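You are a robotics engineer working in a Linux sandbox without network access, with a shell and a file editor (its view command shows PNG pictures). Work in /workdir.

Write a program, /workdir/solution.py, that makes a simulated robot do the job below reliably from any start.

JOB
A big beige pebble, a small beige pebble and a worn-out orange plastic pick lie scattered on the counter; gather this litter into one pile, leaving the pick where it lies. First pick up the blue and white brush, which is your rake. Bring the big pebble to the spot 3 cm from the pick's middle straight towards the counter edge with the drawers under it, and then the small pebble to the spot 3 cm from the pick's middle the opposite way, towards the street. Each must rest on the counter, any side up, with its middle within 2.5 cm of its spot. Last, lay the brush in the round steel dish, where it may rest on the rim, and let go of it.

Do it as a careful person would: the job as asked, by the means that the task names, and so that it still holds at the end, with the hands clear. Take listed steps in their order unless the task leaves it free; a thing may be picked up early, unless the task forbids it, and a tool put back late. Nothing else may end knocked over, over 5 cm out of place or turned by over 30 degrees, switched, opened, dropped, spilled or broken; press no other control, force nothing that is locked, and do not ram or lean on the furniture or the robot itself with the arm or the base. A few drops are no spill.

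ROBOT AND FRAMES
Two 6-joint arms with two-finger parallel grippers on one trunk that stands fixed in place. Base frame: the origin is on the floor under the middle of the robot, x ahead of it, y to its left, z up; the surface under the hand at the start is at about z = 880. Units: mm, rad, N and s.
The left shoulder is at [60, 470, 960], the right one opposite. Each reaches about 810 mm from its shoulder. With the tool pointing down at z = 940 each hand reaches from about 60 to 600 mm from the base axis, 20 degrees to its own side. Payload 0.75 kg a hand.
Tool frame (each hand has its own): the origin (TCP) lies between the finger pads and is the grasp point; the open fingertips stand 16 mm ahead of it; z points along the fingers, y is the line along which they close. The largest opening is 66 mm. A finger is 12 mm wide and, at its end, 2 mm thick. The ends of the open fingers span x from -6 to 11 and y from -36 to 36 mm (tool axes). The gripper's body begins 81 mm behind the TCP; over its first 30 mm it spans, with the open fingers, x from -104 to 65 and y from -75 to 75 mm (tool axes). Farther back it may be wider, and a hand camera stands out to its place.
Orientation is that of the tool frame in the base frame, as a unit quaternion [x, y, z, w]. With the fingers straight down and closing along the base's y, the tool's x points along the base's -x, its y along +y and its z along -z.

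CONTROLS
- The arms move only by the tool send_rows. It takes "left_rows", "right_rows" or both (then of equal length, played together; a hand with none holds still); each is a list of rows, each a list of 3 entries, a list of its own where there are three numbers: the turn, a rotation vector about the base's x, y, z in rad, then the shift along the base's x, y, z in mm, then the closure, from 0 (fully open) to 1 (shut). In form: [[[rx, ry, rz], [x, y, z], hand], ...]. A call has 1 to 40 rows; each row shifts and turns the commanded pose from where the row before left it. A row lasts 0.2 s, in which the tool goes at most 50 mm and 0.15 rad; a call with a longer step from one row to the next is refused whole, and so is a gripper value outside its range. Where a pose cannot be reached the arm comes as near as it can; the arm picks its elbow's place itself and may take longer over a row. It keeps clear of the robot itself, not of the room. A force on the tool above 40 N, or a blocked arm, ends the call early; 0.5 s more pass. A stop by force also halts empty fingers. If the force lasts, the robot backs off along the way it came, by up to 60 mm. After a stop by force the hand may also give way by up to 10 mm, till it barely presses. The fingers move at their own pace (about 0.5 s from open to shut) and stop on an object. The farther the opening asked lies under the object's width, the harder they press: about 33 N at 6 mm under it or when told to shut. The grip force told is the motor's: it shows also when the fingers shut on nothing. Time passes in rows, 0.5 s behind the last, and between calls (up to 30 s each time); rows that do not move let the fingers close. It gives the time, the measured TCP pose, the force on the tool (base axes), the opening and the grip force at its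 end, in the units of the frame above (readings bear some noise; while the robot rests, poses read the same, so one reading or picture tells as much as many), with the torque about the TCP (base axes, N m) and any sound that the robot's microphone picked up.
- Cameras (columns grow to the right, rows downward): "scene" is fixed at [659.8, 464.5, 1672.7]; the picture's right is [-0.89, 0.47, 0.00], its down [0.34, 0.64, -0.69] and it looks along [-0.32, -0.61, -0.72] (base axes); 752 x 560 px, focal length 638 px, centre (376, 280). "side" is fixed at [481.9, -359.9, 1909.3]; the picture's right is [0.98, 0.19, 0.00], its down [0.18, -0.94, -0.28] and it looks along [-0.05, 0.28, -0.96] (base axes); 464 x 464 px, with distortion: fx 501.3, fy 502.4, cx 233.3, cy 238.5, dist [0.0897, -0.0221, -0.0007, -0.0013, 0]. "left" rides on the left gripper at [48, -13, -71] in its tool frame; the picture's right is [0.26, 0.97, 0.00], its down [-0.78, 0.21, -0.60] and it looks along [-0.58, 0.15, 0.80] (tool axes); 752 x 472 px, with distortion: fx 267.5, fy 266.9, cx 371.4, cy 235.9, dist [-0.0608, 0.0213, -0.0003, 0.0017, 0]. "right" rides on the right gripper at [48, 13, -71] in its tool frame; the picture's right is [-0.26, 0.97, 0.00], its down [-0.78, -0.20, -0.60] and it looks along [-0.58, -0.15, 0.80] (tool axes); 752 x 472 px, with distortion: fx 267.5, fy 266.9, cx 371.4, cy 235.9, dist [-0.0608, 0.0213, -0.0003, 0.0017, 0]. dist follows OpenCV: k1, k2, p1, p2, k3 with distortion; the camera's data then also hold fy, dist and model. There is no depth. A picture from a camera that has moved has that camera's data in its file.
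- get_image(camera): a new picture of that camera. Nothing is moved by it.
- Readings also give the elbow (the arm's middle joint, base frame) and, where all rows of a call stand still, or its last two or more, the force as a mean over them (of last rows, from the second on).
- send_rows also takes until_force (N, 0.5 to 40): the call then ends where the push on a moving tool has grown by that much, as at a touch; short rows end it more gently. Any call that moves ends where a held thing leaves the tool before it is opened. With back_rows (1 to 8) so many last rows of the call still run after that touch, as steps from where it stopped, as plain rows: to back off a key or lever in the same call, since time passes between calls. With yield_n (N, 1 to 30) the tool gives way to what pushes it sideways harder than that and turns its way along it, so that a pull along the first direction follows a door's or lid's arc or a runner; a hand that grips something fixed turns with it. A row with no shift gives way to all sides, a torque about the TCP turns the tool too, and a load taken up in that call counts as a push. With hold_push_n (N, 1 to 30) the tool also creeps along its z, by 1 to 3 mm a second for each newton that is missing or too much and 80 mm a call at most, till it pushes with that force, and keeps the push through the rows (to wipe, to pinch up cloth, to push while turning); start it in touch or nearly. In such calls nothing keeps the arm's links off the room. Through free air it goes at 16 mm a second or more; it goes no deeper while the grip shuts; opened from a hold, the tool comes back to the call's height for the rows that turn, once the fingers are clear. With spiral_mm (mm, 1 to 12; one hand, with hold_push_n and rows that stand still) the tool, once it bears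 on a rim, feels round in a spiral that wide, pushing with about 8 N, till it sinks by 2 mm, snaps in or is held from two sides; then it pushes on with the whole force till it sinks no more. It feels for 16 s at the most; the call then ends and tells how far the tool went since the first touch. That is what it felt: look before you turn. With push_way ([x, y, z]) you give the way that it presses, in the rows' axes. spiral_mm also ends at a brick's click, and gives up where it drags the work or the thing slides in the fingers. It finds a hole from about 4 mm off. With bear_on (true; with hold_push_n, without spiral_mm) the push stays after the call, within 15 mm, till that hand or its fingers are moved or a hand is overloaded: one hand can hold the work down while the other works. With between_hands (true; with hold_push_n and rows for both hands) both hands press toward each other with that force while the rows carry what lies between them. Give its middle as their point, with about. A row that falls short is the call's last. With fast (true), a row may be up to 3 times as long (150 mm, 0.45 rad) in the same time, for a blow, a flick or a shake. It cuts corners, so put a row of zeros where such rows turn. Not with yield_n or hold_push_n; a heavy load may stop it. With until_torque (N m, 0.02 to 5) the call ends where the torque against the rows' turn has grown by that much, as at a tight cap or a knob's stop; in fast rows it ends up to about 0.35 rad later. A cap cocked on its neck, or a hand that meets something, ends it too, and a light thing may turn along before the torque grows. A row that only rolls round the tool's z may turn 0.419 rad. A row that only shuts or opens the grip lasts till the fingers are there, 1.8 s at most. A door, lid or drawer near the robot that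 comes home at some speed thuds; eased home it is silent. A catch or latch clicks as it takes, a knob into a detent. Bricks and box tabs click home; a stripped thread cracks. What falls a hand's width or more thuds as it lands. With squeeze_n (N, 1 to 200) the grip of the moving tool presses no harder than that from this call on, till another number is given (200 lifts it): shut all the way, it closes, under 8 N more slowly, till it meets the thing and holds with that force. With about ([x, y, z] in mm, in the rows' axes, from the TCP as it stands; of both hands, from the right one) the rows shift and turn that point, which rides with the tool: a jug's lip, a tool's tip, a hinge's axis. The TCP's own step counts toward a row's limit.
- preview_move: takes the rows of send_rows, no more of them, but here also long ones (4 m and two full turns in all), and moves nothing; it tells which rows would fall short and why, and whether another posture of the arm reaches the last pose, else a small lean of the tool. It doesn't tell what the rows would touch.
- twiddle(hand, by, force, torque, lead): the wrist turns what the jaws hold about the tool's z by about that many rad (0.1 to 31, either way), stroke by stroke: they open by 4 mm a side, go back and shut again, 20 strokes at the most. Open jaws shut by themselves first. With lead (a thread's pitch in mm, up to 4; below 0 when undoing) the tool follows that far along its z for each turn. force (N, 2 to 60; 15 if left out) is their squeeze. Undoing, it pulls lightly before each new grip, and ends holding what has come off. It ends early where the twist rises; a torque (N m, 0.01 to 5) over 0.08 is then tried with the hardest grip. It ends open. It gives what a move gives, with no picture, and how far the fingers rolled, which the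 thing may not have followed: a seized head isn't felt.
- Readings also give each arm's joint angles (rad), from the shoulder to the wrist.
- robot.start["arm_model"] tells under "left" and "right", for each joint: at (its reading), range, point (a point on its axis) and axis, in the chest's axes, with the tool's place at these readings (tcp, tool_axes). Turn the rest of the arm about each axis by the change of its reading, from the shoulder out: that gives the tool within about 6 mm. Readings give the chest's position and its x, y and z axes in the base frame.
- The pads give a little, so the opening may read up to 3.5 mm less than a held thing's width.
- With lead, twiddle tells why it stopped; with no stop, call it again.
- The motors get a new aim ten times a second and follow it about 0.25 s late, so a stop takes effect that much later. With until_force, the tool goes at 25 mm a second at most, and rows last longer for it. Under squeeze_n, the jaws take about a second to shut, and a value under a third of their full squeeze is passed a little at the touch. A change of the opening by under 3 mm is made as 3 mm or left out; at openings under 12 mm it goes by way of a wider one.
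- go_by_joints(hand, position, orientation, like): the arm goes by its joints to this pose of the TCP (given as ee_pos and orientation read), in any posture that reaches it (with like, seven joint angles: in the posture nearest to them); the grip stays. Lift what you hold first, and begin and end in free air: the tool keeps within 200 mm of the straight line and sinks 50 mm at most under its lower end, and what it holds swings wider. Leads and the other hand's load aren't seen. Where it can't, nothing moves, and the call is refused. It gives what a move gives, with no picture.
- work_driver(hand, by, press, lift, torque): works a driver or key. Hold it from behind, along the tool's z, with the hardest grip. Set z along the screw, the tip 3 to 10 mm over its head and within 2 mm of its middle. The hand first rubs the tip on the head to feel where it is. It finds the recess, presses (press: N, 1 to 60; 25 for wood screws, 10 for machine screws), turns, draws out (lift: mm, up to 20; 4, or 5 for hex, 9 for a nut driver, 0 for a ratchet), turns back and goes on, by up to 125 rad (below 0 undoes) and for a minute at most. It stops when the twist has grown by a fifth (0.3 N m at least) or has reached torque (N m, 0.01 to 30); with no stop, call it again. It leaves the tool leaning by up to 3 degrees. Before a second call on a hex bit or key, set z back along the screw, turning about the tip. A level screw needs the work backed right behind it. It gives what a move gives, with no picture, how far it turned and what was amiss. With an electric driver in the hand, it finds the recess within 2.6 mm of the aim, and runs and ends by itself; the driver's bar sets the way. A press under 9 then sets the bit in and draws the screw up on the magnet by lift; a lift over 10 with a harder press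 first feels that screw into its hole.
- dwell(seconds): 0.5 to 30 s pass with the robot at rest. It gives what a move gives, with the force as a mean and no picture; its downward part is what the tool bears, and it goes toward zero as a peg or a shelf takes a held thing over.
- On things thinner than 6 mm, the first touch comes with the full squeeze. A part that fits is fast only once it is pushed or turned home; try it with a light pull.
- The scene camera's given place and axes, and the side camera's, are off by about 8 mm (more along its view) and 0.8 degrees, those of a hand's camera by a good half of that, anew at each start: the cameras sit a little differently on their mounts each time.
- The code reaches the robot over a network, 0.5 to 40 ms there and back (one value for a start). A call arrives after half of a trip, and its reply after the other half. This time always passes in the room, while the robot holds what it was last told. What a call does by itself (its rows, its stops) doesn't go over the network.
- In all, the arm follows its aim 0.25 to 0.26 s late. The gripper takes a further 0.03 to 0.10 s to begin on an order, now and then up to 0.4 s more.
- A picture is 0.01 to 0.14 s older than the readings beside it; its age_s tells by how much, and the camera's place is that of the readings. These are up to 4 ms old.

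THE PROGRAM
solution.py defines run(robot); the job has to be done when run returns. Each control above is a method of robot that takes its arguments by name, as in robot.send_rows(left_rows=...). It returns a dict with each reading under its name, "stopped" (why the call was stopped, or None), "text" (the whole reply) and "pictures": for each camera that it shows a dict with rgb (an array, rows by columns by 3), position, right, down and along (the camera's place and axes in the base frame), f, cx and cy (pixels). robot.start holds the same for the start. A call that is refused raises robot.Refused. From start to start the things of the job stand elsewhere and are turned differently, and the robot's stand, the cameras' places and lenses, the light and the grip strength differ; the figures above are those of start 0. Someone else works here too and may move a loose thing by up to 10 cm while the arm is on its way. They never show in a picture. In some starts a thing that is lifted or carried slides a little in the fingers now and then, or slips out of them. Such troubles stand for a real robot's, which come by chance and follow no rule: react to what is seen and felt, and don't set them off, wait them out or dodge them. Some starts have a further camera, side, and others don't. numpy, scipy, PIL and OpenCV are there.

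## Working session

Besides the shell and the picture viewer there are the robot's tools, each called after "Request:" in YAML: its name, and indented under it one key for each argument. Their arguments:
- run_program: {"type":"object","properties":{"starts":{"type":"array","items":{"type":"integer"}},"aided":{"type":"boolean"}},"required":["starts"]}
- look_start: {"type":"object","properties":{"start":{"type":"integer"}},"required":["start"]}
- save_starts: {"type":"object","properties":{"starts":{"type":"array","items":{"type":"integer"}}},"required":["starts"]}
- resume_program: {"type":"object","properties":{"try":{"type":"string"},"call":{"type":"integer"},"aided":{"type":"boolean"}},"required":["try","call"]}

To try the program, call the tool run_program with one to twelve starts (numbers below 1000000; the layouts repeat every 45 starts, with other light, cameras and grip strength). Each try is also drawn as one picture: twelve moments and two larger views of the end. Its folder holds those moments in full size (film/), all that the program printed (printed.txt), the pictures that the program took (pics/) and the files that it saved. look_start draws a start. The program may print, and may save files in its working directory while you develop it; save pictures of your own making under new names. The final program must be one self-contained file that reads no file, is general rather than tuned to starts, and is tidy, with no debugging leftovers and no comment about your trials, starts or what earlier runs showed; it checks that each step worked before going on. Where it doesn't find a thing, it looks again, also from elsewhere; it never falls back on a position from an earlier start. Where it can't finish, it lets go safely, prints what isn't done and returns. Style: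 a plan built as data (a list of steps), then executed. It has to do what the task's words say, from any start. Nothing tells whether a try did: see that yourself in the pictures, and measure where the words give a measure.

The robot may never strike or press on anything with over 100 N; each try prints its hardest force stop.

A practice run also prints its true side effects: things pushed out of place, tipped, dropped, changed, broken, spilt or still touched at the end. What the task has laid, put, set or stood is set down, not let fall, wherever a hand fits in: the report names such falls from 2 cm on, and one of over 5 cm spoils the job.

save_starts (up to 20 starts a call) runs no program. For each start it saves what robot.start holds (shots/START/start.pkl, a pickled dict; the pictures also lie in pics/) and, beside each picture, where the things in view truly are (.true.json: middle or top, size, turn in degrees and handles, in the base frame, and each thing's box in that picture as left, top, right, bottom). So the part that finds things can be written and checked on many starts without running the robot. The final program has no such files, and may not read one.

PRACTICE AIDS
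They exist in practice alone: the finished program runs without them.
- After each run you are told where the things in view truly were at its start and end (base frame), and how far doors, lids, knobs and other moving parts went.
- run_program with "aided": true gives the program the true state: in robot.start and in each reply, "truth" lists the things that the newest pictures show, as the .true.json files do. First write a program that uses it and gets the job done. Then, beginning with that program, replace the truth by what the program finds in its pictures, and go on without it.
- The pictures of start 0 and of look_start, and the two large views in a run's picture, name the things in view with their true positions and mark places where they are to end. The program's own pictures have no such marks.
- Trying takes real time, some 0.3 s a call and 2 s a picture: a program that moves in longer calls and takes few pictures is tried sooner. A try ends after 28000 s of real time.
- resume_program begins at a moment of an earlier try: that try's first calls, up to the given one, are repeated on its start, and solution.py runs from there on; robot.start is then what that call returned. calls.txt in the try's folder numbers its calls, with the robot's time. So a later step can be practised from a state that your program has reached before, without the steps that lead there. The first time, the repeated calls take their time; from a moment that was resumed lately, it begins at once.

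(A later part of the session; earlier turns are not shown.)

Request:
run_program:
  starts: [13,15]
  aided: true

```text
start 13: the program ran to its end; ended at 214 s after 128 calls; force stops 0; side effects: board brush lies in screw dish, not on its rim; picture: runs/014_start13/film.png
truly, at the start (base frame, mm): board brush middle [384.0, -231.0, 888.0], turned -44.0 degrees; pebble middle [340.0, 8.0, 885.0], turned 179.0 degrees; repair counter middle [686.0, 126.0, 441.0], turned -90.0 degrees; pebble middle [354.0, 58.0, 884.0], turned 174.0 degrees; steel parts dish middle [640.0, -245.0, 901.0], turned -90.0 degrees; orange opening pick middle [537.0, -102.0, 880.0], turned -90.0 degrees; lid middle [655.0, -128.0, 1090.0], turned 180.0 degrees; tool drawer middle [467.0, -63.0, 761.0], slid to 0.0 (shut 0.0, open 340.0); cleaning alcohol bottle middle [655.0, -128.0, 986.0], turned -180.0 degrees; yellowed printed case middle [624.0, 104.0, 885.0], turned -91.0 degrees; heater temperature dial middle [596.0, -510.0, 917.0], turned to 0.0 degrees (shut -135.0, open 135.0); white usb cable middle [673.0, 0.0, 885.0]; lid middle [750.0, -122.0, 1070.0], turned 180.0 degrees; silver foil battery middle [675.0, 199.0, 885.0], turned -109.0 degrees; heater switch middle [600.0, -558.0, 918.0], turned to -9.0 degrees (shut -9.0, open 9.0); screen heater middle [675.0, -485.0, 926.0], turned -90.0 degrees
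truly, at the end (base frame, mm): board brush middle [458.0, 51.0, 888.0], turned 69.0 degrees; pebble middle [505.0, -105.0, 885.0], turned 148.0 degrees; repair counter middle [686.0, 126.0, 441.0], turned -90.0 degrees; pebble middle [354.0, 58.0, 884.0], turned 174.0 degrees; steel parts dish middle [640.0, -245.0, 901.0], turned -90.0 degrees; orange opening pick middle [537.0, -102.0, 880.0], turned -90.0 degrees; tool drawer middle [467.0, -63.0, 761.0], slid to 0.0 (shut 0.0, open 340.0); yellowed printed case middle [624.0, 104.0, 885.0], turned -91.0 degrees; white usb cable middle [673.0, 0.0, 885.0]; cleaning alcohol bottle middle [655.0, -128.0, 986.0], turned -180.0 degrees; lid middle [655.0, -128.0, 1090.0], turned 180.0 degrees; usb cable plug middle [731.0, 14.0, 884.0], turned -128.0 degrees; silver foil battery middle [675.0, 199.0, 885.0], turned -109.0 degrees; contact cleaner can middle [750.0, -122.0, 977.0], turned 180.0 degrees; battery drawer middle [466.0, -63.0, 618.0], slid to 0.0 (shut 0.0, open 340.0); lid middle [750.0, -122.0, 1070.0], turned 180.0 degrees
truly, parts that move: tool drawer slides from 0 (shut) to 340 (open) mm: 0 at the start, 0 to 0 on the way, 0 at the end; heater temperature dial turns from -135 (shut) to 135 (open) degrees: 0 at the start, 0 to 0 on the way, 0 at the end; heater switch turns from -9 (shut) to 9 (open) degrees: -9 at the start, -9 to -9 on the way, -9 at the end; screen cleaner trigger turns from 0 (shut) to 20 (open) degrees: -0 at the start, -0 to -0 on the way, -0 at the end; ticket drawer slides from 0 (shut) to 340 (open) mm: 0 at the start, 0 to 0 on the way, 0 at the end; battery drawer slides from 0 (shut) to 340 (open) mm: 0 at the start, 0 to 0 on the way, 0 at the end; hutch socket switch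 turns from -8 (shut) to 8 (open) degrees: -8 at the start, -8 to -8 on the way, -8 at the end
variant 2
forced grasp 0.0 -0.3 0.0 0.0
Trying again: the brush is no longer under the hand.
forced grasp 0.0 -0.3 0.0 0.0
upset big
upset small
upset pick
Stopped: a test. Not done: f; rake the small pebble to its spot; u; lay the brush in the dish; see that the pile still holds; draw the hand clear.

start 15: the program ran to its end; ended at 435 s after 239 calls; force stops 0; side effects: none; picture: runs/014_start15/film.png
truly, at the start (base frame, mm): board brush middle [310.0, -161.0, 888.0], turned 86.0 degrees; pebble middle [458.0, 17.0, 885.0], turned 155.0 degrees; repair counter middle [686.0, 226.0, 441.0], turned -90.0 degrees; pebble middle [372.0, 100.0, 884.0], turned -96.0 degrees; steel parts dish middle [640.0, -145.0, 901.0], turned -90.0 degrees; orange opening pick middle [378.0, -95.0, 880.0], turned -90.0 degrees; heater temperature dial middle [596.0, -410.0, 917.0], turned to 0.0 degrees (shut -135.0, open 135.0); heater switch middle [600.0, -458.0, 918.0], turned to -9.0 degrees (shut -9.0, open 9.0); screen heater middle [675.0, -385.0, 926.0], turned -90.0 degrees; screen cleaner trigger middle [605.0, -539.0, 1060.0], turned to -0.0 degrees (shut 0.0, open 20.0); ticket drawer middle [465.0, -415.0, 752.0], slid to 0.0 (shut 0.0, open 340.0); tool drawer middle [467.0, 37.0, 761.0], slid to 0.0 (shut 0.0, open 340.0); lid middle [655.0, -28.0, 1090.0], turned 180.0 degrees; cleaning alcohol bottle middle [655.0, -28.0, 986.0], turned 180.0 degrees; screen cleaner middle [605.0, -570.0, 992.0], turned -90.0 degrees; yellowed printed case middle [624.0, 204.0, 885.0], turned -91.0 degrees
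truly, at the end (base frame, mm): board brush middle [606.0, -156.0, 922.0], turned 12.0 degrees; pebble middle [347.0, -98.0, 885.0], turned 115.0 degrees; repair counter middle [686.0, 226.0, 441.0], turned -90.0 degrees; pebble middle [415.0, -96.0, 884.0], turned 167.0 degrees; steel parts dish middle [640.0, -145.0, 901.0], turned -90.0 degrees; orange opening pick middle [378.0, -95.0, 880.0], turned -90.0 degrees; heater temperature dial middle [596.0, -410.0, 917.0], turned to 0.0 degrees (shut -135.0, open 135.0); heater switch middle [600.0, -458.0, 918.0], turned to -9.0 degrees (shut -9.0, open 9.0); screen heater middle [675.0, -385.0, 926.0], turned -90.0 degrees; screen cleaner trigger middle [605.0, -539.0, 1060.0], turned to -0.0 degrees (shut 0.0, open 20.0); ticket drawer middle [465.0, -415.0, 752.0], slid to 0.0 (shut 0.0, open 340.0); lid middle [655.0, -28.0, 1090.0], turned 180.0 degrees; cleaning alcohol bottle middle [655.0, -28.0, 986.0], turned 180.0 degrees; screen cleaner middle [605.0, -570.0, 992.0], turned -90.0 degrees; hutch socket switch middle [810.0, -207.0, 985.0], turned to -8.0 degrees (shut -8.0, open 8.0); lid middle [750.0, -22.0, 1070.0], turned 180.0 degrees
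truly, parts that move: heater temperature dial turns from -135 (shut) to 135 (open) degrees: 0 at the start, 0 to 0 on the way, 0 at the end; heater switch turns from -9 (shut) to 9 (open) degrees: -9 at the start, -9 to -9 on the way, -9 at the end; screen cleaner trigger turns from 0 (shut) to 20 (open) degrees: -0 at the start, -0 to -0 on the way, -0 at the end; ticket drawer slides from 0 (shut) to 340 (open) mm: 0 at the start, 0 to 0 on the way, 0 at the end; tool drawer slides from 0 (shut) to 340 (open) mm: 0 at the start, 0 to 0 on the way, 0 at the end; hutch socket switch turns from -8 (shut) to 8 (open) degrees: -8 at the start, -8 to -8 on the way, -8 at the end; battery drawer slides from 0 (shut) to 340 (open) mm: 0 at the start, 0 to 0 on the way, 0 at the end
variant 1
forced grasp -0.3 0.518 0.06009675709579326 0.0
upset big
upset small
upset pick
upset dish
Trying again: the dish does not show under the brush.
Both pebbles lie by the pick and the brush lies in the dish.
```

```bash
cd /workdir && ls && wc -l src/*.py && cat dev/build.sh && cat src/a_base.py
```

```text
dev
pics
runs
shots
solution.py
src
src_v1
start0
view
  235 src/a_base.py
  322 src/b_see.py
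   71 src/c_move.py
  293 src/d_plan.py
  363 src/e_job.py
 1284 total
#!/bin/bash
cd /workdir
cat src/a_base.py src/b_see.py src/c_move.py src/d_plan.py src/e_job.py > dev/clean.py
if [ "$1" = final ]; then cp dev/clean.py solution.py; else cat dev/clean.py dev/rec.py dev/tail.py $1 > solution.py; fi
python3 -m py_compile solution.py && rm -rf __pycache__
"""Rake two pebbles to either side of a pick with a brush, then lay the brush in a dish.

The right hand does the work and its camera does the looking. A few first pictures
calibrate the arm against the counter; from then on every stroke is planned from a new
picture. Lengths are in mm and angles in rad, in the calibrated base frame. A tool pose
is a pair (place, axes), and most functions also take stacks of poses.
"""
from itertools import combinations, cycle

import cv2
import numpy as np
from scipy import ndimage
from scipy.optimize import least_squares
from scipy.signal import fftconvolve
from scipy.sparse.csgraph import dijkstra
from scipy.spatial.transform import Rotation

TOP = 880.0                  # height of the counter
UP = np.array([0.0, 0.0, 1.0])
FINGERS_DOWN = np.diag([-1.0, 1.0, -1.0])

# The brush's frame: origin under its tail, x towards the head, z along the bristles.
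BRUSH_LENGTH = 190.0
BLUE_ENDS = np.array([[24.5, 0.0, 9.3], [96.5, 0.0, 7.6]])   # on top of the blue grip
GRIP_AT = 42.0               # where the fingers take it
LEANS = (0.48, 0.6)
RAKE_AT = 172.0              # where the side of its head meets a pebble

# In the tool frame: the pads' hold, and the corner of a leaning finger that is lowest.
PAD = np.array([4.0, 0.0, 11.5])
FINGERTIP = np.array([10.0, 0.0, 16.0])

DISH_RADIUS, DISH_HEIGHT = 73.0, 42.0
RADIUS = {"big": 10.5, "small": 8.5, "pick": 14.0, "dish": DISH_RADIUS + 2}
HEIGHT = {"big": 12.0, "small": 10.0, "pick": 1.5, "dish": DISH_HEIGHT}
SPOT = {"big": -30.0, "small": 30.0}                         # from the pick, away from the edge
PILE = ("big", "small", "pick")


class Trouble(Exception):
    """A step cannot be done."""


class Setback(Trouble):
    """A step has gone wrong and is worth another try."""


# ------------------------------------------------------------------------------ geometry

def turn(axis, angle):
    """Rotation matrices about the x, y or z axis (0, 1 or 2)."""
    angle = np.asarray(angle, float)
    i, j = (axis + 1) % 3, (axis + 2) % 3
    m = np.zeros(angle.shape + (3, 3))
    m[..., axis, axis] = 1
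    m[..., i, i] = m[..., j, j] = np.cos(angle)
    m[..., j, i], m[..., i, j] = np.sin(angle), -np.sin(angle)
    return m


def spin(vector):
    return Rotation.from_rotvec(vector).as_matrix()


def apply(matrix, vector):
    return (matrix @ np.asarray(vector, float)[..., None])[..., 0]


def carried(pose, points):
    """Where points that ride with a pose are; the points make the last axis but one."""
    return pose[0][..., None, :] + points @ pose[1].mT


def compose(outer, inner):
    return outer[0] + apply(outer[1], inner[0]), outer[1] @ inner[1]


def inverse(pose):
    return -apply(pose[1].mT, pose[0]), pose[1].mT


def posed(axes, point, place):
    """The pose with these axes that has its own point at a place."""
    return place - apply(axes, point), axes


def raised(pose, by):
    return pose[0] + by * UP, pose[1]


def one_of(poses, index):
    return poses[0][index], poses[1][index]


def norm(v):
    return np.linalg.norm(v, axis=-1)


def unit(v):
    return v / np.maximum(norm(v), 1e-9)[..., None]


def way(angle):
    return np.stack([np.cos(angle), np.sin(angle)], -1)


def bearing(v):
    return np.arctan2(v[..., 1], v[..., 0])


def wrap(angle):
    return (angle + np.pi) % (2 * np.pi) - np.pi


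def at_height(xy, z):
    xy = np.asarray(xy, float)
    return np.concatenate([xy, np.broadcast_to(z, xy.shape[:-1])[..., None]], -1)


def sloped(heading, roll, slope):
    """Axes whose x goes along the heading and down the slope."""
    return turn(2, heading) @ turn(0, roll) @ turn(1, slope)


def aimed(heading, roll, lean):
    """Tool axes: fingers down and leaning towards the heading, where the camera looks."""
    return sloped(heading, roll, -np.asarray(lean)) @ FINGERS_DOWN


def shortfall(value, wanted):
    """A cost that is 0 where a value is as large as wanted and 1 where it is 0."""
    return np.maximum(1 - value / wanted, 0) ** 2


def likeness(a, b, scale):
    return np.exp(-(norm(a - b) / scale) ** 2)


def grid(*ranges):
    return [a.ravel() for a in np.meshgrid(*ranges, indexing="ij")]


# ---------------------------------------------------------------------------- kinematics

class Arm:
    """The right arm's geometry, with the errors that calibration finds in it."""

    JOINTS = [0, 1, 3, 4, 5, 6]
    LINK_TO_TOOL = np.array([[0.0, 0, 1], [0, 1, 0], [-1, 0, 0]])
    # Likely size of each error: five joint zeros, the stand's tilt and height, and the
    # turn and shift of the camera on its mount.
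    ERROR_SIZE = np.array([0.015, 0.015, 0.06, 0.05, 0.03, 0.005, 0.005, 4.0,
                           0.005, 0.005, 0.005, 5.0, 5.0, 5.0])

    def __init__(self, start):
        model, chest = start["arm_model"]["right"], np.array(start["chest position"])
        self.shoulder, elbow, wrist = np.array(model["point"])[[1, 3, 5]] + chest
        tcp, axes = model["tcp"] + chest, np.array(model["tool_axes"]).T
        upper = elbow - self.shoulder
        self.lengths = norm(upper), norm(wrist - elbow), norm(tcp - wrist)
        self.crook = np.arctan2(upper[:2] @ way(model["at"][0]), upper[2]) - model["at"][1]
        self.limits = np.array(model["range"])[self.JOINTS]
        camera = start["pictures"]["right"]
        self.stated_mount = axes.T @ (camera["position"] - tcp), axes.T @ camera_axes(camera)
        self.set_errors(np.zeros(len(self.ERROR_SIZE)))

    def set_errors(self, errors):
        self.errors = errors
        self.zeros = np.r_[0.0, errors[:5]]
        self.tilt, self.rise = spin(np.r_[errors[5:7], 0.0]), errors[7] * UP
        self.mount = self.stated_mount[0] + errors[11:], spin(errors[8:11]) @ self.stated_mount[1]

    def elbow(self, q):
        upper_arm = turn(2, q[..., 0]) @ turn(1, q[..., 1] + self.crook)
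        return self.shoulder + self.lengths[0] * upper_arm[..., 2]

    def stated_pose(self, q):
        """The tool pose that the robot reports at these joint angles."""
        forearm = turn(2, q[..., 0]) @ turn(1, q[..., 1] + q[..., 2] - np.pi / 2)
        link = forearm @ turn(0, q[..., 3]) @ turn(1, q[..., 4]) @ turn(0, q[..., 5])
        place = self.elbow(q) + self.lengths[1] * forearm[..., 0] + self.lengths[2] * link[..., 0]
        return place, link @ self.LINK_TO_TOOL

    def stated_joints(self, pose):
        """The inverse of stated_pose, with the elbow up and the wrist bent down."""
        upper, fore, hand = self.lengths
        wrist = pose[0] - hand * pose[1][..., 2] - self.shoulder
        span = np.clip(norm(wrist), 20, upper + fore - 0.01)
        inner = np.arccos((upper ** 2 + span ** 2 - fore ** 2) / (2 * upper * span))
        bend = np.pi - np.arccos((upper ** 2 + fore ** 2 - span ** 2) / (2 * upper * fore))
        waist = bearing(wrist)
        shoulder = np.arctan2(norm(wrist[..., :2]), wrist[..., 2]) - inner - self.crook
        elbow = bend + self.crook
        forearm = turn(2, waist) @ turn(1, shoulder + elbow - np.pi / 2)
        m = forearm.mT @ pose[1] @ self.LINK_TO_TOOL.T
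        return np.stack([waist, shoulder, elbow, np.arctan2(m[..., 1, 0], -m[..., 2, 0]),
                         np.arccos(np.clip(m[..., 0, 0], -1, 1)),
                         np.arctan2(m[..., 0, 1], m[..., 0, 2])], -1)

    def pose(self, q):
        """The tool's true pose at these joint readings."""
        place, axes = self.stated_pose(q + self.zeros)
        return apply(self.tilt, place - self.shoulder) + self.shoulder + self.rise, self.tilt @ axes

    def joints(self, pose):
        place = apply(self.tilt.T, pose[0] - self.shoulder - self.rise) + self.shoulder
        return self.stated_joints((place, self.tilt.T @ pose[1])) - self.zeros

    def camera(self, pose):
        return compose(pose, self.mount)

    def joints_of_picture(self, picture):
        axes = camera_axes(picture) @ self.stated_mount[1].T
        return self.stated_joints((picture["position"] - axes @ self.stated_mount[0], axes))

    def slack(self, q):
        """How far (rad) the joints are from a limit, a stretched arm or a straight wrist."""
        low = np.maximum(self.limits[:, 0] + 0.04, [-1.2, -1.2, 0.5, -1.7, 0.25, -9])
        high = np.minimum(self.limits[:, 1] - 0.04, [1.9, 9, 2.75, 1.7, 9, 9])
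        return np.minimum(q - low, high - q).min(-1)

    def lead(self, q, going):
        """How far the joints' commands must lie from q to hold it against weight and friction."""
        elbow = self.lengths[0] * np.sin(q[..., 1] + self.crook)
        fore = self.lengths[1] * np.sin(q[..., 1] + q[..., 2])
        hand = 100 * np.cos(q[..., 1] + q[..., 2] - np.pi / 2 + q[..., 4])
        loads = (19 * elbow + 12 * fore + 7 * hand) / 1000, (12 * fore + 7 * hand) / 1000
        lead = going * np.array([0.0022, 0.0066, 0.009, 0.0023, 0.004, 0.003])
        lead[..., 1] += 0.0019 * going[..., 1] * np.abs(loads[0]) - 0.0032 * loads[0]
        lead[..., 2] -= 0.002 * loads[1]
        return lead


def camera_axes(picture):
    return np.array([picture["right"], picture["down"], picture["along"]], float).T
```

```bash
cd /workdir && cat src/b_see.py
```

```text
# -------------------------------------------------------------------------------- seeing

class Shot:
    """A picture with the pose (place, axes) of the camera that took it."""

    def __init__(self, picture, pose=None):
        self.rgb = picture.get("rgb")
        self.pose = pose or (np.array(picture["position"], float), camera_axes(picture))
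        self.focal = np.array([picture["f"], picture.get("fy", picture["f"])])
        self.centre = np.array([picture["cx"], picture["cy"]])
        self.lens = picture.get("dist", np.zeros(5))

    def local(self, points):
        return (points - self.pose[0]) @ self.pose[1]

    def pixels(self, local):
        """The pixels of points given in the camera's axes; far outside if behind it."""
        x, y = np.moveaxis(np.clip(local[..., :2] / np.maximum(local[..., 2:], 1e-3), -3, 3), -1, 0)
        k1, k2, p1, p2, k3 = self.lens
        r2 = x * x + y * y
        gain = 1 + r2 * (k1 + r2 * (k2 + r2 * k3))
        uv = np.stack([x * gain + 2 * p1 * x * y + p2 * (r2 + 2 * x * x),
                       y * gain + p1 * (r2 + 2 * y * y) + 2 * p2 * x * y], -1)
        return np.where(((local[..., 2] > 5) & (r2 < 3.6))[..., None], uv * self.focal + self.centre, -1e4)


def above_fingers(local):
    """Whether points in the hand camera's axes show in the part of its picture that no finger hides."""
    x, y, z = np.moveaxis(local, -1, 0)
    return y < 0.2 * np.abs(x) - 0.28 * z


def behind_brush(local):
    """Whether points in the hand camera's axes may be hidden by a brush in the fingers."""
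    return np.abs(local[..., 0] + 0.11 * local[..., 2]) < 0.33 * local[..., 2]


def tints(rgb):
    """Brightness, yellowness and redness."""
    r, g, b = np.moveaxis(rgb.astype(np.float32), -1, 0)
    light = (r + g + b) / 3
    return light, ((r + g) / 2 - b) / (light + 15), (r - g) / (light + 15)


def blur(image, sigma):
    return cv2.GaussianBlur(image, (0, 0), sigma)


def without_lines(mask):
    """A mask less all that is under 5 cells wide."""
    disk = cv2.getStructuringElement(cv2.MORPH_ELLIPSE, (5, 5))
    return cv2.morphologyEx(mask.astype(np.uint8), cv2.MORPH_OPEN, disk) > 0


class Overhead:
    """A shot redrawn as seen from above on a level plane, 1 mm to the cell, x down the rows."""

    CORNER, SIZE = np.array([140.0, -680.0]), (720, 1060)

    def __init__(self, shot, height):
        self.shot, self.height = shot, height
        local = shot.local(self.points(np.moveaxis(np.indices(self.SIZE), 0, -1))).astype(np.float32)
        u, v = np.moveaxis(shot.pixels(local).astype(np.float32), -1, 0)
        rows, columns = shot.rgb.shape[:2]
        self.steep = (shot.pose[0][2] - height) / norm(local)
        self.seen = (u > 1) & (u < columns - 2) & (v > 1) & (v < rows - 2) & (self.steep > 0.25)
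        self.light, self.yellow, self.red = tints(cv2.remap(shot.rgb, u, v, cv2.INTER_LINEAR))
        self.white = np.percentile(self.light[self.seen], 75) if self.seen.any() else 255.0
        self.lit = self.seen & (self.light > 0.45 * self.white)
        self.finger = ~self.lit & ~above_fingers(local)

    def points(self, cells):
        return at_height(self.CORNER + cells, self.height)

    def against_counter(self, tint):
        """A tint less that of the bare counter nearby."""
        if not self.lit.any():
            return np.zeros_like(tint)
        bare = self.lit & (self.yellow < np.percentile(self.yellow[self.lit], 70) + 0.1)
        small = cv2.resize(tint, None, fx=0.25, fy=0.25, interpolation=cv2.INTER_AREA)
        known = cv2.resize(bare.astype(np.float32), small.shape[::-1], interpolation=cv2.INTER_AREA) > 0.99
        nearest = ndimage.distance_transform_edt(~known, return_distances=False, return_indices=True)
        levels = np.clip(small[tuple(nearest)] * 250 + 100, 0, 255).round().astype(np.uint8)
        counter = (cv2.medianBlur(levels, 17).astype(np.float32) - 100) / 250
        return blur(np.where(self.light > 0.14 * self.white, tint - cv2.resize(counter, tint.shape[::-1]), 0), 0.8)

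    def patches(self, strength, least, areas):
        """Patches that stand out, cut at half their strength: (window, mask, its cells)."""
        labels = ndimage.label(without_lines((strength > least) & self.seen))[0]
        for label, box in enumerate(ndimage.find_objects(labels), 1):
            window = tuple(slice(max(0, s.start - 10), s.stop + 10) for s in box)
            core = labels[window] == label
            if not areas[0] / 2 < core.sum() < areas[1] * 2:
                continue
            half = np.percentile(strength[window][core], 70) / 2
            parts = ndimage.label(without_lines((strength[window] > half) & self.seen[window]))[0]
            mask = ndimage.binary_fill_holes(parts == 1 + np.bincount(parts[core], minlength=2)[1:].argmax())
            if areas[0] < mask.sum() < areas[1]:
                yield window, mask, np.argwhere(mask) + [window[0].start, window[1].start]

    def is_whole(self, window, mask):
        """Whether neither a finger nor the picture's border cuts into a patch."""
        away = ndimage.distance_transform_edt(~mask)
        hidden = without_lines(self.finger[window] & (away > 1))
        return (hidden & (away < 4)).sum() < 8 and self.seen[window][away < 3].all()

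    def is_bare(self, cell, heading):
        """Whether plain counter shows where the neck and head of a brush with this heading would be."""
        along, across = np.mgrid[68:125:2, -12:13:3]
        cells = cell + along[..., None] * way(heading) + across[..., None] * way(heading + np.pi / 2)
        light = ndimage.map_coordinates(self.light * self.seen, np.moveaxis(cells, -1, 0), order=1)
        rows = np.log(light[light.min(1) > 0.3 * self.white])
        return len(rows) > 4 and np.median(np.abs(np.diff(rows, 2)).max(1)) < 0.06


class Sighting:
    """A thing or a stretch of line in a shot, kept as rays so that it can be placed anew."""

    def __init__(self, kind, shot, points, size=0.0, whole=True):
        self.kind, self.shot, self.size, self.whole = kind, shot, size, whole
        self.rays, self.height = unit(shot.local(points)), points[..., 2].mean()

    @property
    def xy(self):
        place, axes = self.shot.pose
        rays = self.rays @ axes.T
        return place[:2] + rays[..., :2] * (self.height - place[2]) / rays[..., 2:]


def see_things(shot, height=TOP + 4.5):
    """The pick (orange), pebbles (beige) and the brush's grip (blue) on the bare counter."""
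    view = Overhead(shot, height)
    yellow, red = view.against_counter(view.yellow), view.against_counter(view.red)
    found = []
    for kind, strength, least in (("pick", red, 0.2), ("pebble", yellow * (blur(red, 1.5) < 0.21), 0.09)):
        for window, mask, cells in view.patches(strength, least, (110, 1100)):
            away = ndimage.distance_transform_edt(~mask)
            ring = (away > 2.5) & (away < 7) & view.lit[window]
            across, along = np.sqrt(np.linalg.eigvalsh(np.cov(cells.T)))
            if ring.sum() < 100 or along > 2.7 * across:
                continue
            beige, orange = np.median(yellow[window][mask]), np.median(red[window][mask])
            stain = np.percentile(np.abs(yellow[window][ring]), 70)
            steep, middle = view.steep[tuple(cells[len(cells) // 2])], view.points(cells.mean(0))
            size = len(cells) / (1 + 0.75 * np.sqrt(1 - steep ** 2) / steep)
            whole = view.is_whole(window, mask) and steep > 0.42
            if kind == "pick" and orange > 0.28 and beige > 0.3 and stain < 0.12 and 200 < len(cells) < 520:
                found.append(Sighting(kind, shot, middle, whole=whole))
                found[-1].height = TOP + 1
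            if kind == "pebble" and 0.12 < beige < 0.35 and 0.2 < orange / beige < 0.75 and stain < 0.065 and 100 < size < 400:
                found.append(Sighting(kind, shot, middle, size, whole))
    for window, mask, cells in view.patches(-yellow, 0.2, (450, 2200)):
        middle = cells.mean(0)
        spread, axes = np.linalg.eigh(np.cov(cells.T))
        along, heading = (cells - middle) @ axes[:, 1], bearing(axes[:, 1])
        if 45 < np.ptp(along) < 95 and spread[0] < 40 and np.median(red[window][mask]) > -0.5:
            # The grip tapers towards the head, and the counter is bare behind the tail.
            taper = (along ** 3).mean() / 700
            ahead = taper + view.is_bare(middle, heading + np.pi) - view.is_bare(middle, heading)
            whole = np.ptp(along) > 62 and view.is_whole(window, mask)
            found.append(Sighting("brush", shot, view.points(middle), whole=whole))
            found[-1].height += 2
            found[-1].heading = heading + np.pi * (ahead < 0)
    return found


def see_dish(shot, near=None):
    """The likeliest middle of the dish, from the circles of its rim and floor, and how well they fit."""
    x, y = np.mgrid[-80:81, -80:81]
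    votes = 0
    for height, radius, weight in ((DISH_HEIGHT, DISH_RADIUS, 1.0), (2.0, DISH_RADIUS - 5, 0.5)):
        view = Overhead(shot, TOP + height)
        slope_x, slope_y = np.gradient(blur(np.log(view.light + 20), 1.2))
        slope = (slope_x + 1j * slope_y) * (cv2.erode(view.seen.astype(np.uint8), np.ones((9, 9))) > 0)
        edges = slope ** 2 / (np.abs(slope) ** 2 + 0.015 ** 2)
        ring = np.exp(-((np.hypot(x, y) - radius) / 2.5) ** 2 - 2j * np.arctan2(y, x))
        votes += weight * fftconvolve(edges, ring / np.abs(ring).sum(), "same").real
    places = Overhead.CORNER + np.moveaxis(np.indices(votes.shape), 0, -1)
    if near is not None:
        votes[norm(places - near) > 110] = 0
    return places.reshape(-1, 2)[votes.argmax()], votes.max()


def see_blue_end(shot, mount, expected, angles):
    """The ray, in the tool frame, to one end of the held brush's blue grip, or None.

    The end is the sharpest change from blue to white along the top of the brush. It is
    sought at a run of angles from where it is expected, which begins on the blue side.
    """
    x, y, z = expected - mount[0]
    reach, pitch = np.hypot(x, z), np.arctan2(z, -x) + angles
    across = np.linspace(-3.5, 1.5, 11)
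    rounded = pitch[:, None] + 0.07 * across ** 2 / reach
    strip = np.stack(np.broadcast_arrays(-np.cos(rounded), (y + across) / reach, np.sin(rounded)), -1)
    u, v = np.moveaxis(shot.pixels(reach * strip @ mount[1]).astype(np.float32), -1, 0)
    colours = ndimage.gaussian_filter1d(cv2.remap(shot.rgb, u, v, cv2.INTER_LINEAR).mean(1), 3, axis=0)
    red, _, blue = colours.T
    end = 12 + np.argmax(np.gradient(red - 0.5 * blue)[12:-12])
    blueness = (blue - red) / (blue + red + 20)
    if blueness[end - 12] < blueness[end + 12] + 0.02 or red[end + 12] < 1.1 * red[end - 12]:
        return None
    return np.array([-np.cos(pitch[end]), 0.0, np.sin(pitch[end])])


def see_lines(shot):
    """The counter's front edge (dark to light) and the seam behind it (a thin dark line)."""
    view = Overhead(shot, TOP)
    light = cv2.GaussianBlur(view.light, (0, 0), sigmaX=2, sigmaY=0.8) + 1
    before, behind = np.roll(light, 6, 0), np.roll(light, -6, 0)
    usable = (cv2.erode(view.seen.astype(np.uint8), np.ones((15, 7))) > 0) & (view.steep > 0.35)
    usable &= np.roll(view.lit, -6, 0)
    step = (np.roll(light, -1, 0) - np.roll(light, 1, 0)) / behind * (before < 0.6 * behind)
    groove = (np.minimum(before, behind) - light) / np.maximum(before, behind) * np.roll(view.lit, 6, 0)
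    found = []
    for kind, strength in (("edge", step), ("seam", groove)):
        peaks = (strength > 0.09) & (strength == ndimage.maximum_filter1d(strength, 9, 0)) & usable
        ends = straight_run(np.argwhere(peaks[:, ::3]) * [1.0, 3.0])
        if ends is not None:
            found.append(Sighting(kind, shot, view.points(ends)))
    return found


def straight_run(cells):
    """The ends of the longest straight run of cells that goes roughly along y, or None."""
    if len(cells) < 40:
        return None
    x, y = cells.T
    slopes = np.arange(-0.2, 0.2, 0.004)
    votes = [np.convolve(np.bincount((x - s * y + 300).astype(int), minlength=1400), np.ones(3), "same")
             for s in slopes]
    best, offset = np.unravel_index(np.argmax(votes), np.shape(votes))
    line = slopes[best], offset - 299.5
    for tolerance in (3.0, 1.5):
        on = np.abs(np.polyval(line, y) - x) < tolerance
        if on.sum() < 40:
            return None
        line = np.polyfit(y[on], x[on], 1)
    ends = np.percentile(y[on], [8, 92])
    return np.c_[np.polyval(line, ends), ends]


def gather(sightings, radius):
    """Sightings grouped by place, the largest group first."""
    groups, left = [], list(sightings)
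    while left:
        places = np.array([s.xy for s in left])
        near = norm(places[:, None] - places) < radius
        near = near[near.sum(1).argmax()]
        groups.append([s for s, n in zip(left, near) if n])
        left = [s for s, n in zip(left, near) if not n]
    return groups


def middle_of(group):
    return np.median([s.xy for s in group], axis=0)


def size_of(group):
    return np.median([s.size for s in group])


def find_lines(sightings):
    """The sightings of the edge and of the seam that most shots agree on, and their x."""
    chosen, offsets, nearest = [], [], 0.0
    for kind, span in (("edge", (150, 360)), ("seam", (200, 330))):
        lines = [s for s in sightings if s.kind == kind and span[0] < s.xy[:, 0].mean() - nearest < span[1]]
        x = np.array([s.xy[:, 0].mean() for s in lines])
        nearest = np.median(x) if lines else 0.0
        chosen += [s for s, at in zip(lines, x) if abs(at - nearest) < 50]
        offsets.append(nearest)
    if sum(s.kind == "edge" for s in chosen) < 2:
        raise Setback("the counter's edge is not to be seen")
    return chosen, offsets


def calibrate(arm, shots, sightings):
    """Fit the arm's errors so that all shots agree on the things and lines on the counter.

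    Returns the edge as (its x at y = 0, its slope) and the median misfit in pixels.
    """
    q = np.array([shot.joints for shot in shots])
    count = len(arm.ERROR_SIZE)
    lines, offsets = find_lines(sightings)
    line_shot = np.array([shots.index(s.shot) for s in lines])
    line_kind = np.array([s.kind == "seam" for s in lines], int)
    line_rays = np.array([s.rays for s in lines])
    edge = np.r_[offsets, 0.0]

    def misfits(x):
        arm.set_errors(x[:count] * arm.ERROR_SIZE)
        place, axes = arm.camera(arm.pose(q))
        marks = at_height(x[count + 3:].reshape(-1, 2)[mark], heights)
        things = (unit(apply(axes[mark_shot].mT, marks - place[mark_shot])) - mark_rays)[:, :2]
        on_line = at_height(np.c_[x[count + line_kind], 0 * line_kind], TOP)
        normal = unit(np.cross([x[count + 2] / 1000, 1, 0], on_line - place[line_shot]))
        along = apply(line_rays, apply(axes[line_shot].mT, normal))
        return 300 * np.r_[things * weights[:, None], along]

    def softened(x):
        off = misfits(x)
        excess = (norm(off)[:, None] / scale) ** 2 + 1e-9
        return np.r_[np.ravel(off * np.sqrt(np.log1p(excess) / excess)), 0.4 * x[:count]]

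    for radius, scale, kinds in ((90, 10.0, ("pick", "brush")), (20, 2.0, ("pick", "brush", "pebble")),
                                 (8, 1.0, ("pick", "brush", "pebble"))):
        groups = [g for kind in kinds
                  for g in gather([s for s in sightings if s.kind == kind and s.whole], radius) if len(g) > 1]
        if not groups:
            raise Setback("nothing on the counter was seen twice")
        members = [s for g in groups for s in g]
        mark = np.repeat(np.arange(len(groups)), [len(g) for g in groups])
        mark_shot = np.array([shots.index(s.shot) for s in members])
        mark_rays, heights = np.array([s.rays for s in members]), np.array([s.height for s in members])
        weights = np.array([{"pick": 1.0, "pebble": 0.8, "brush": 0.3}[s.kind] for s in members])
        x = np.r_[arm.errors / arm.ERROR_SIZE, edge, np.ravel([middle_of(g) for g in groups])]
        x = least_squares(softened, x, x_scale="jac", max_nfev=40).x
        misfit, edge = np.median(norm(misfits(x))), x[count:count + 3]
        for shot in shots:
            shot.pose = arm.camera(arm.pose(shot.joints))
    return (edge[0], edge[2] / 1000), misfit
```

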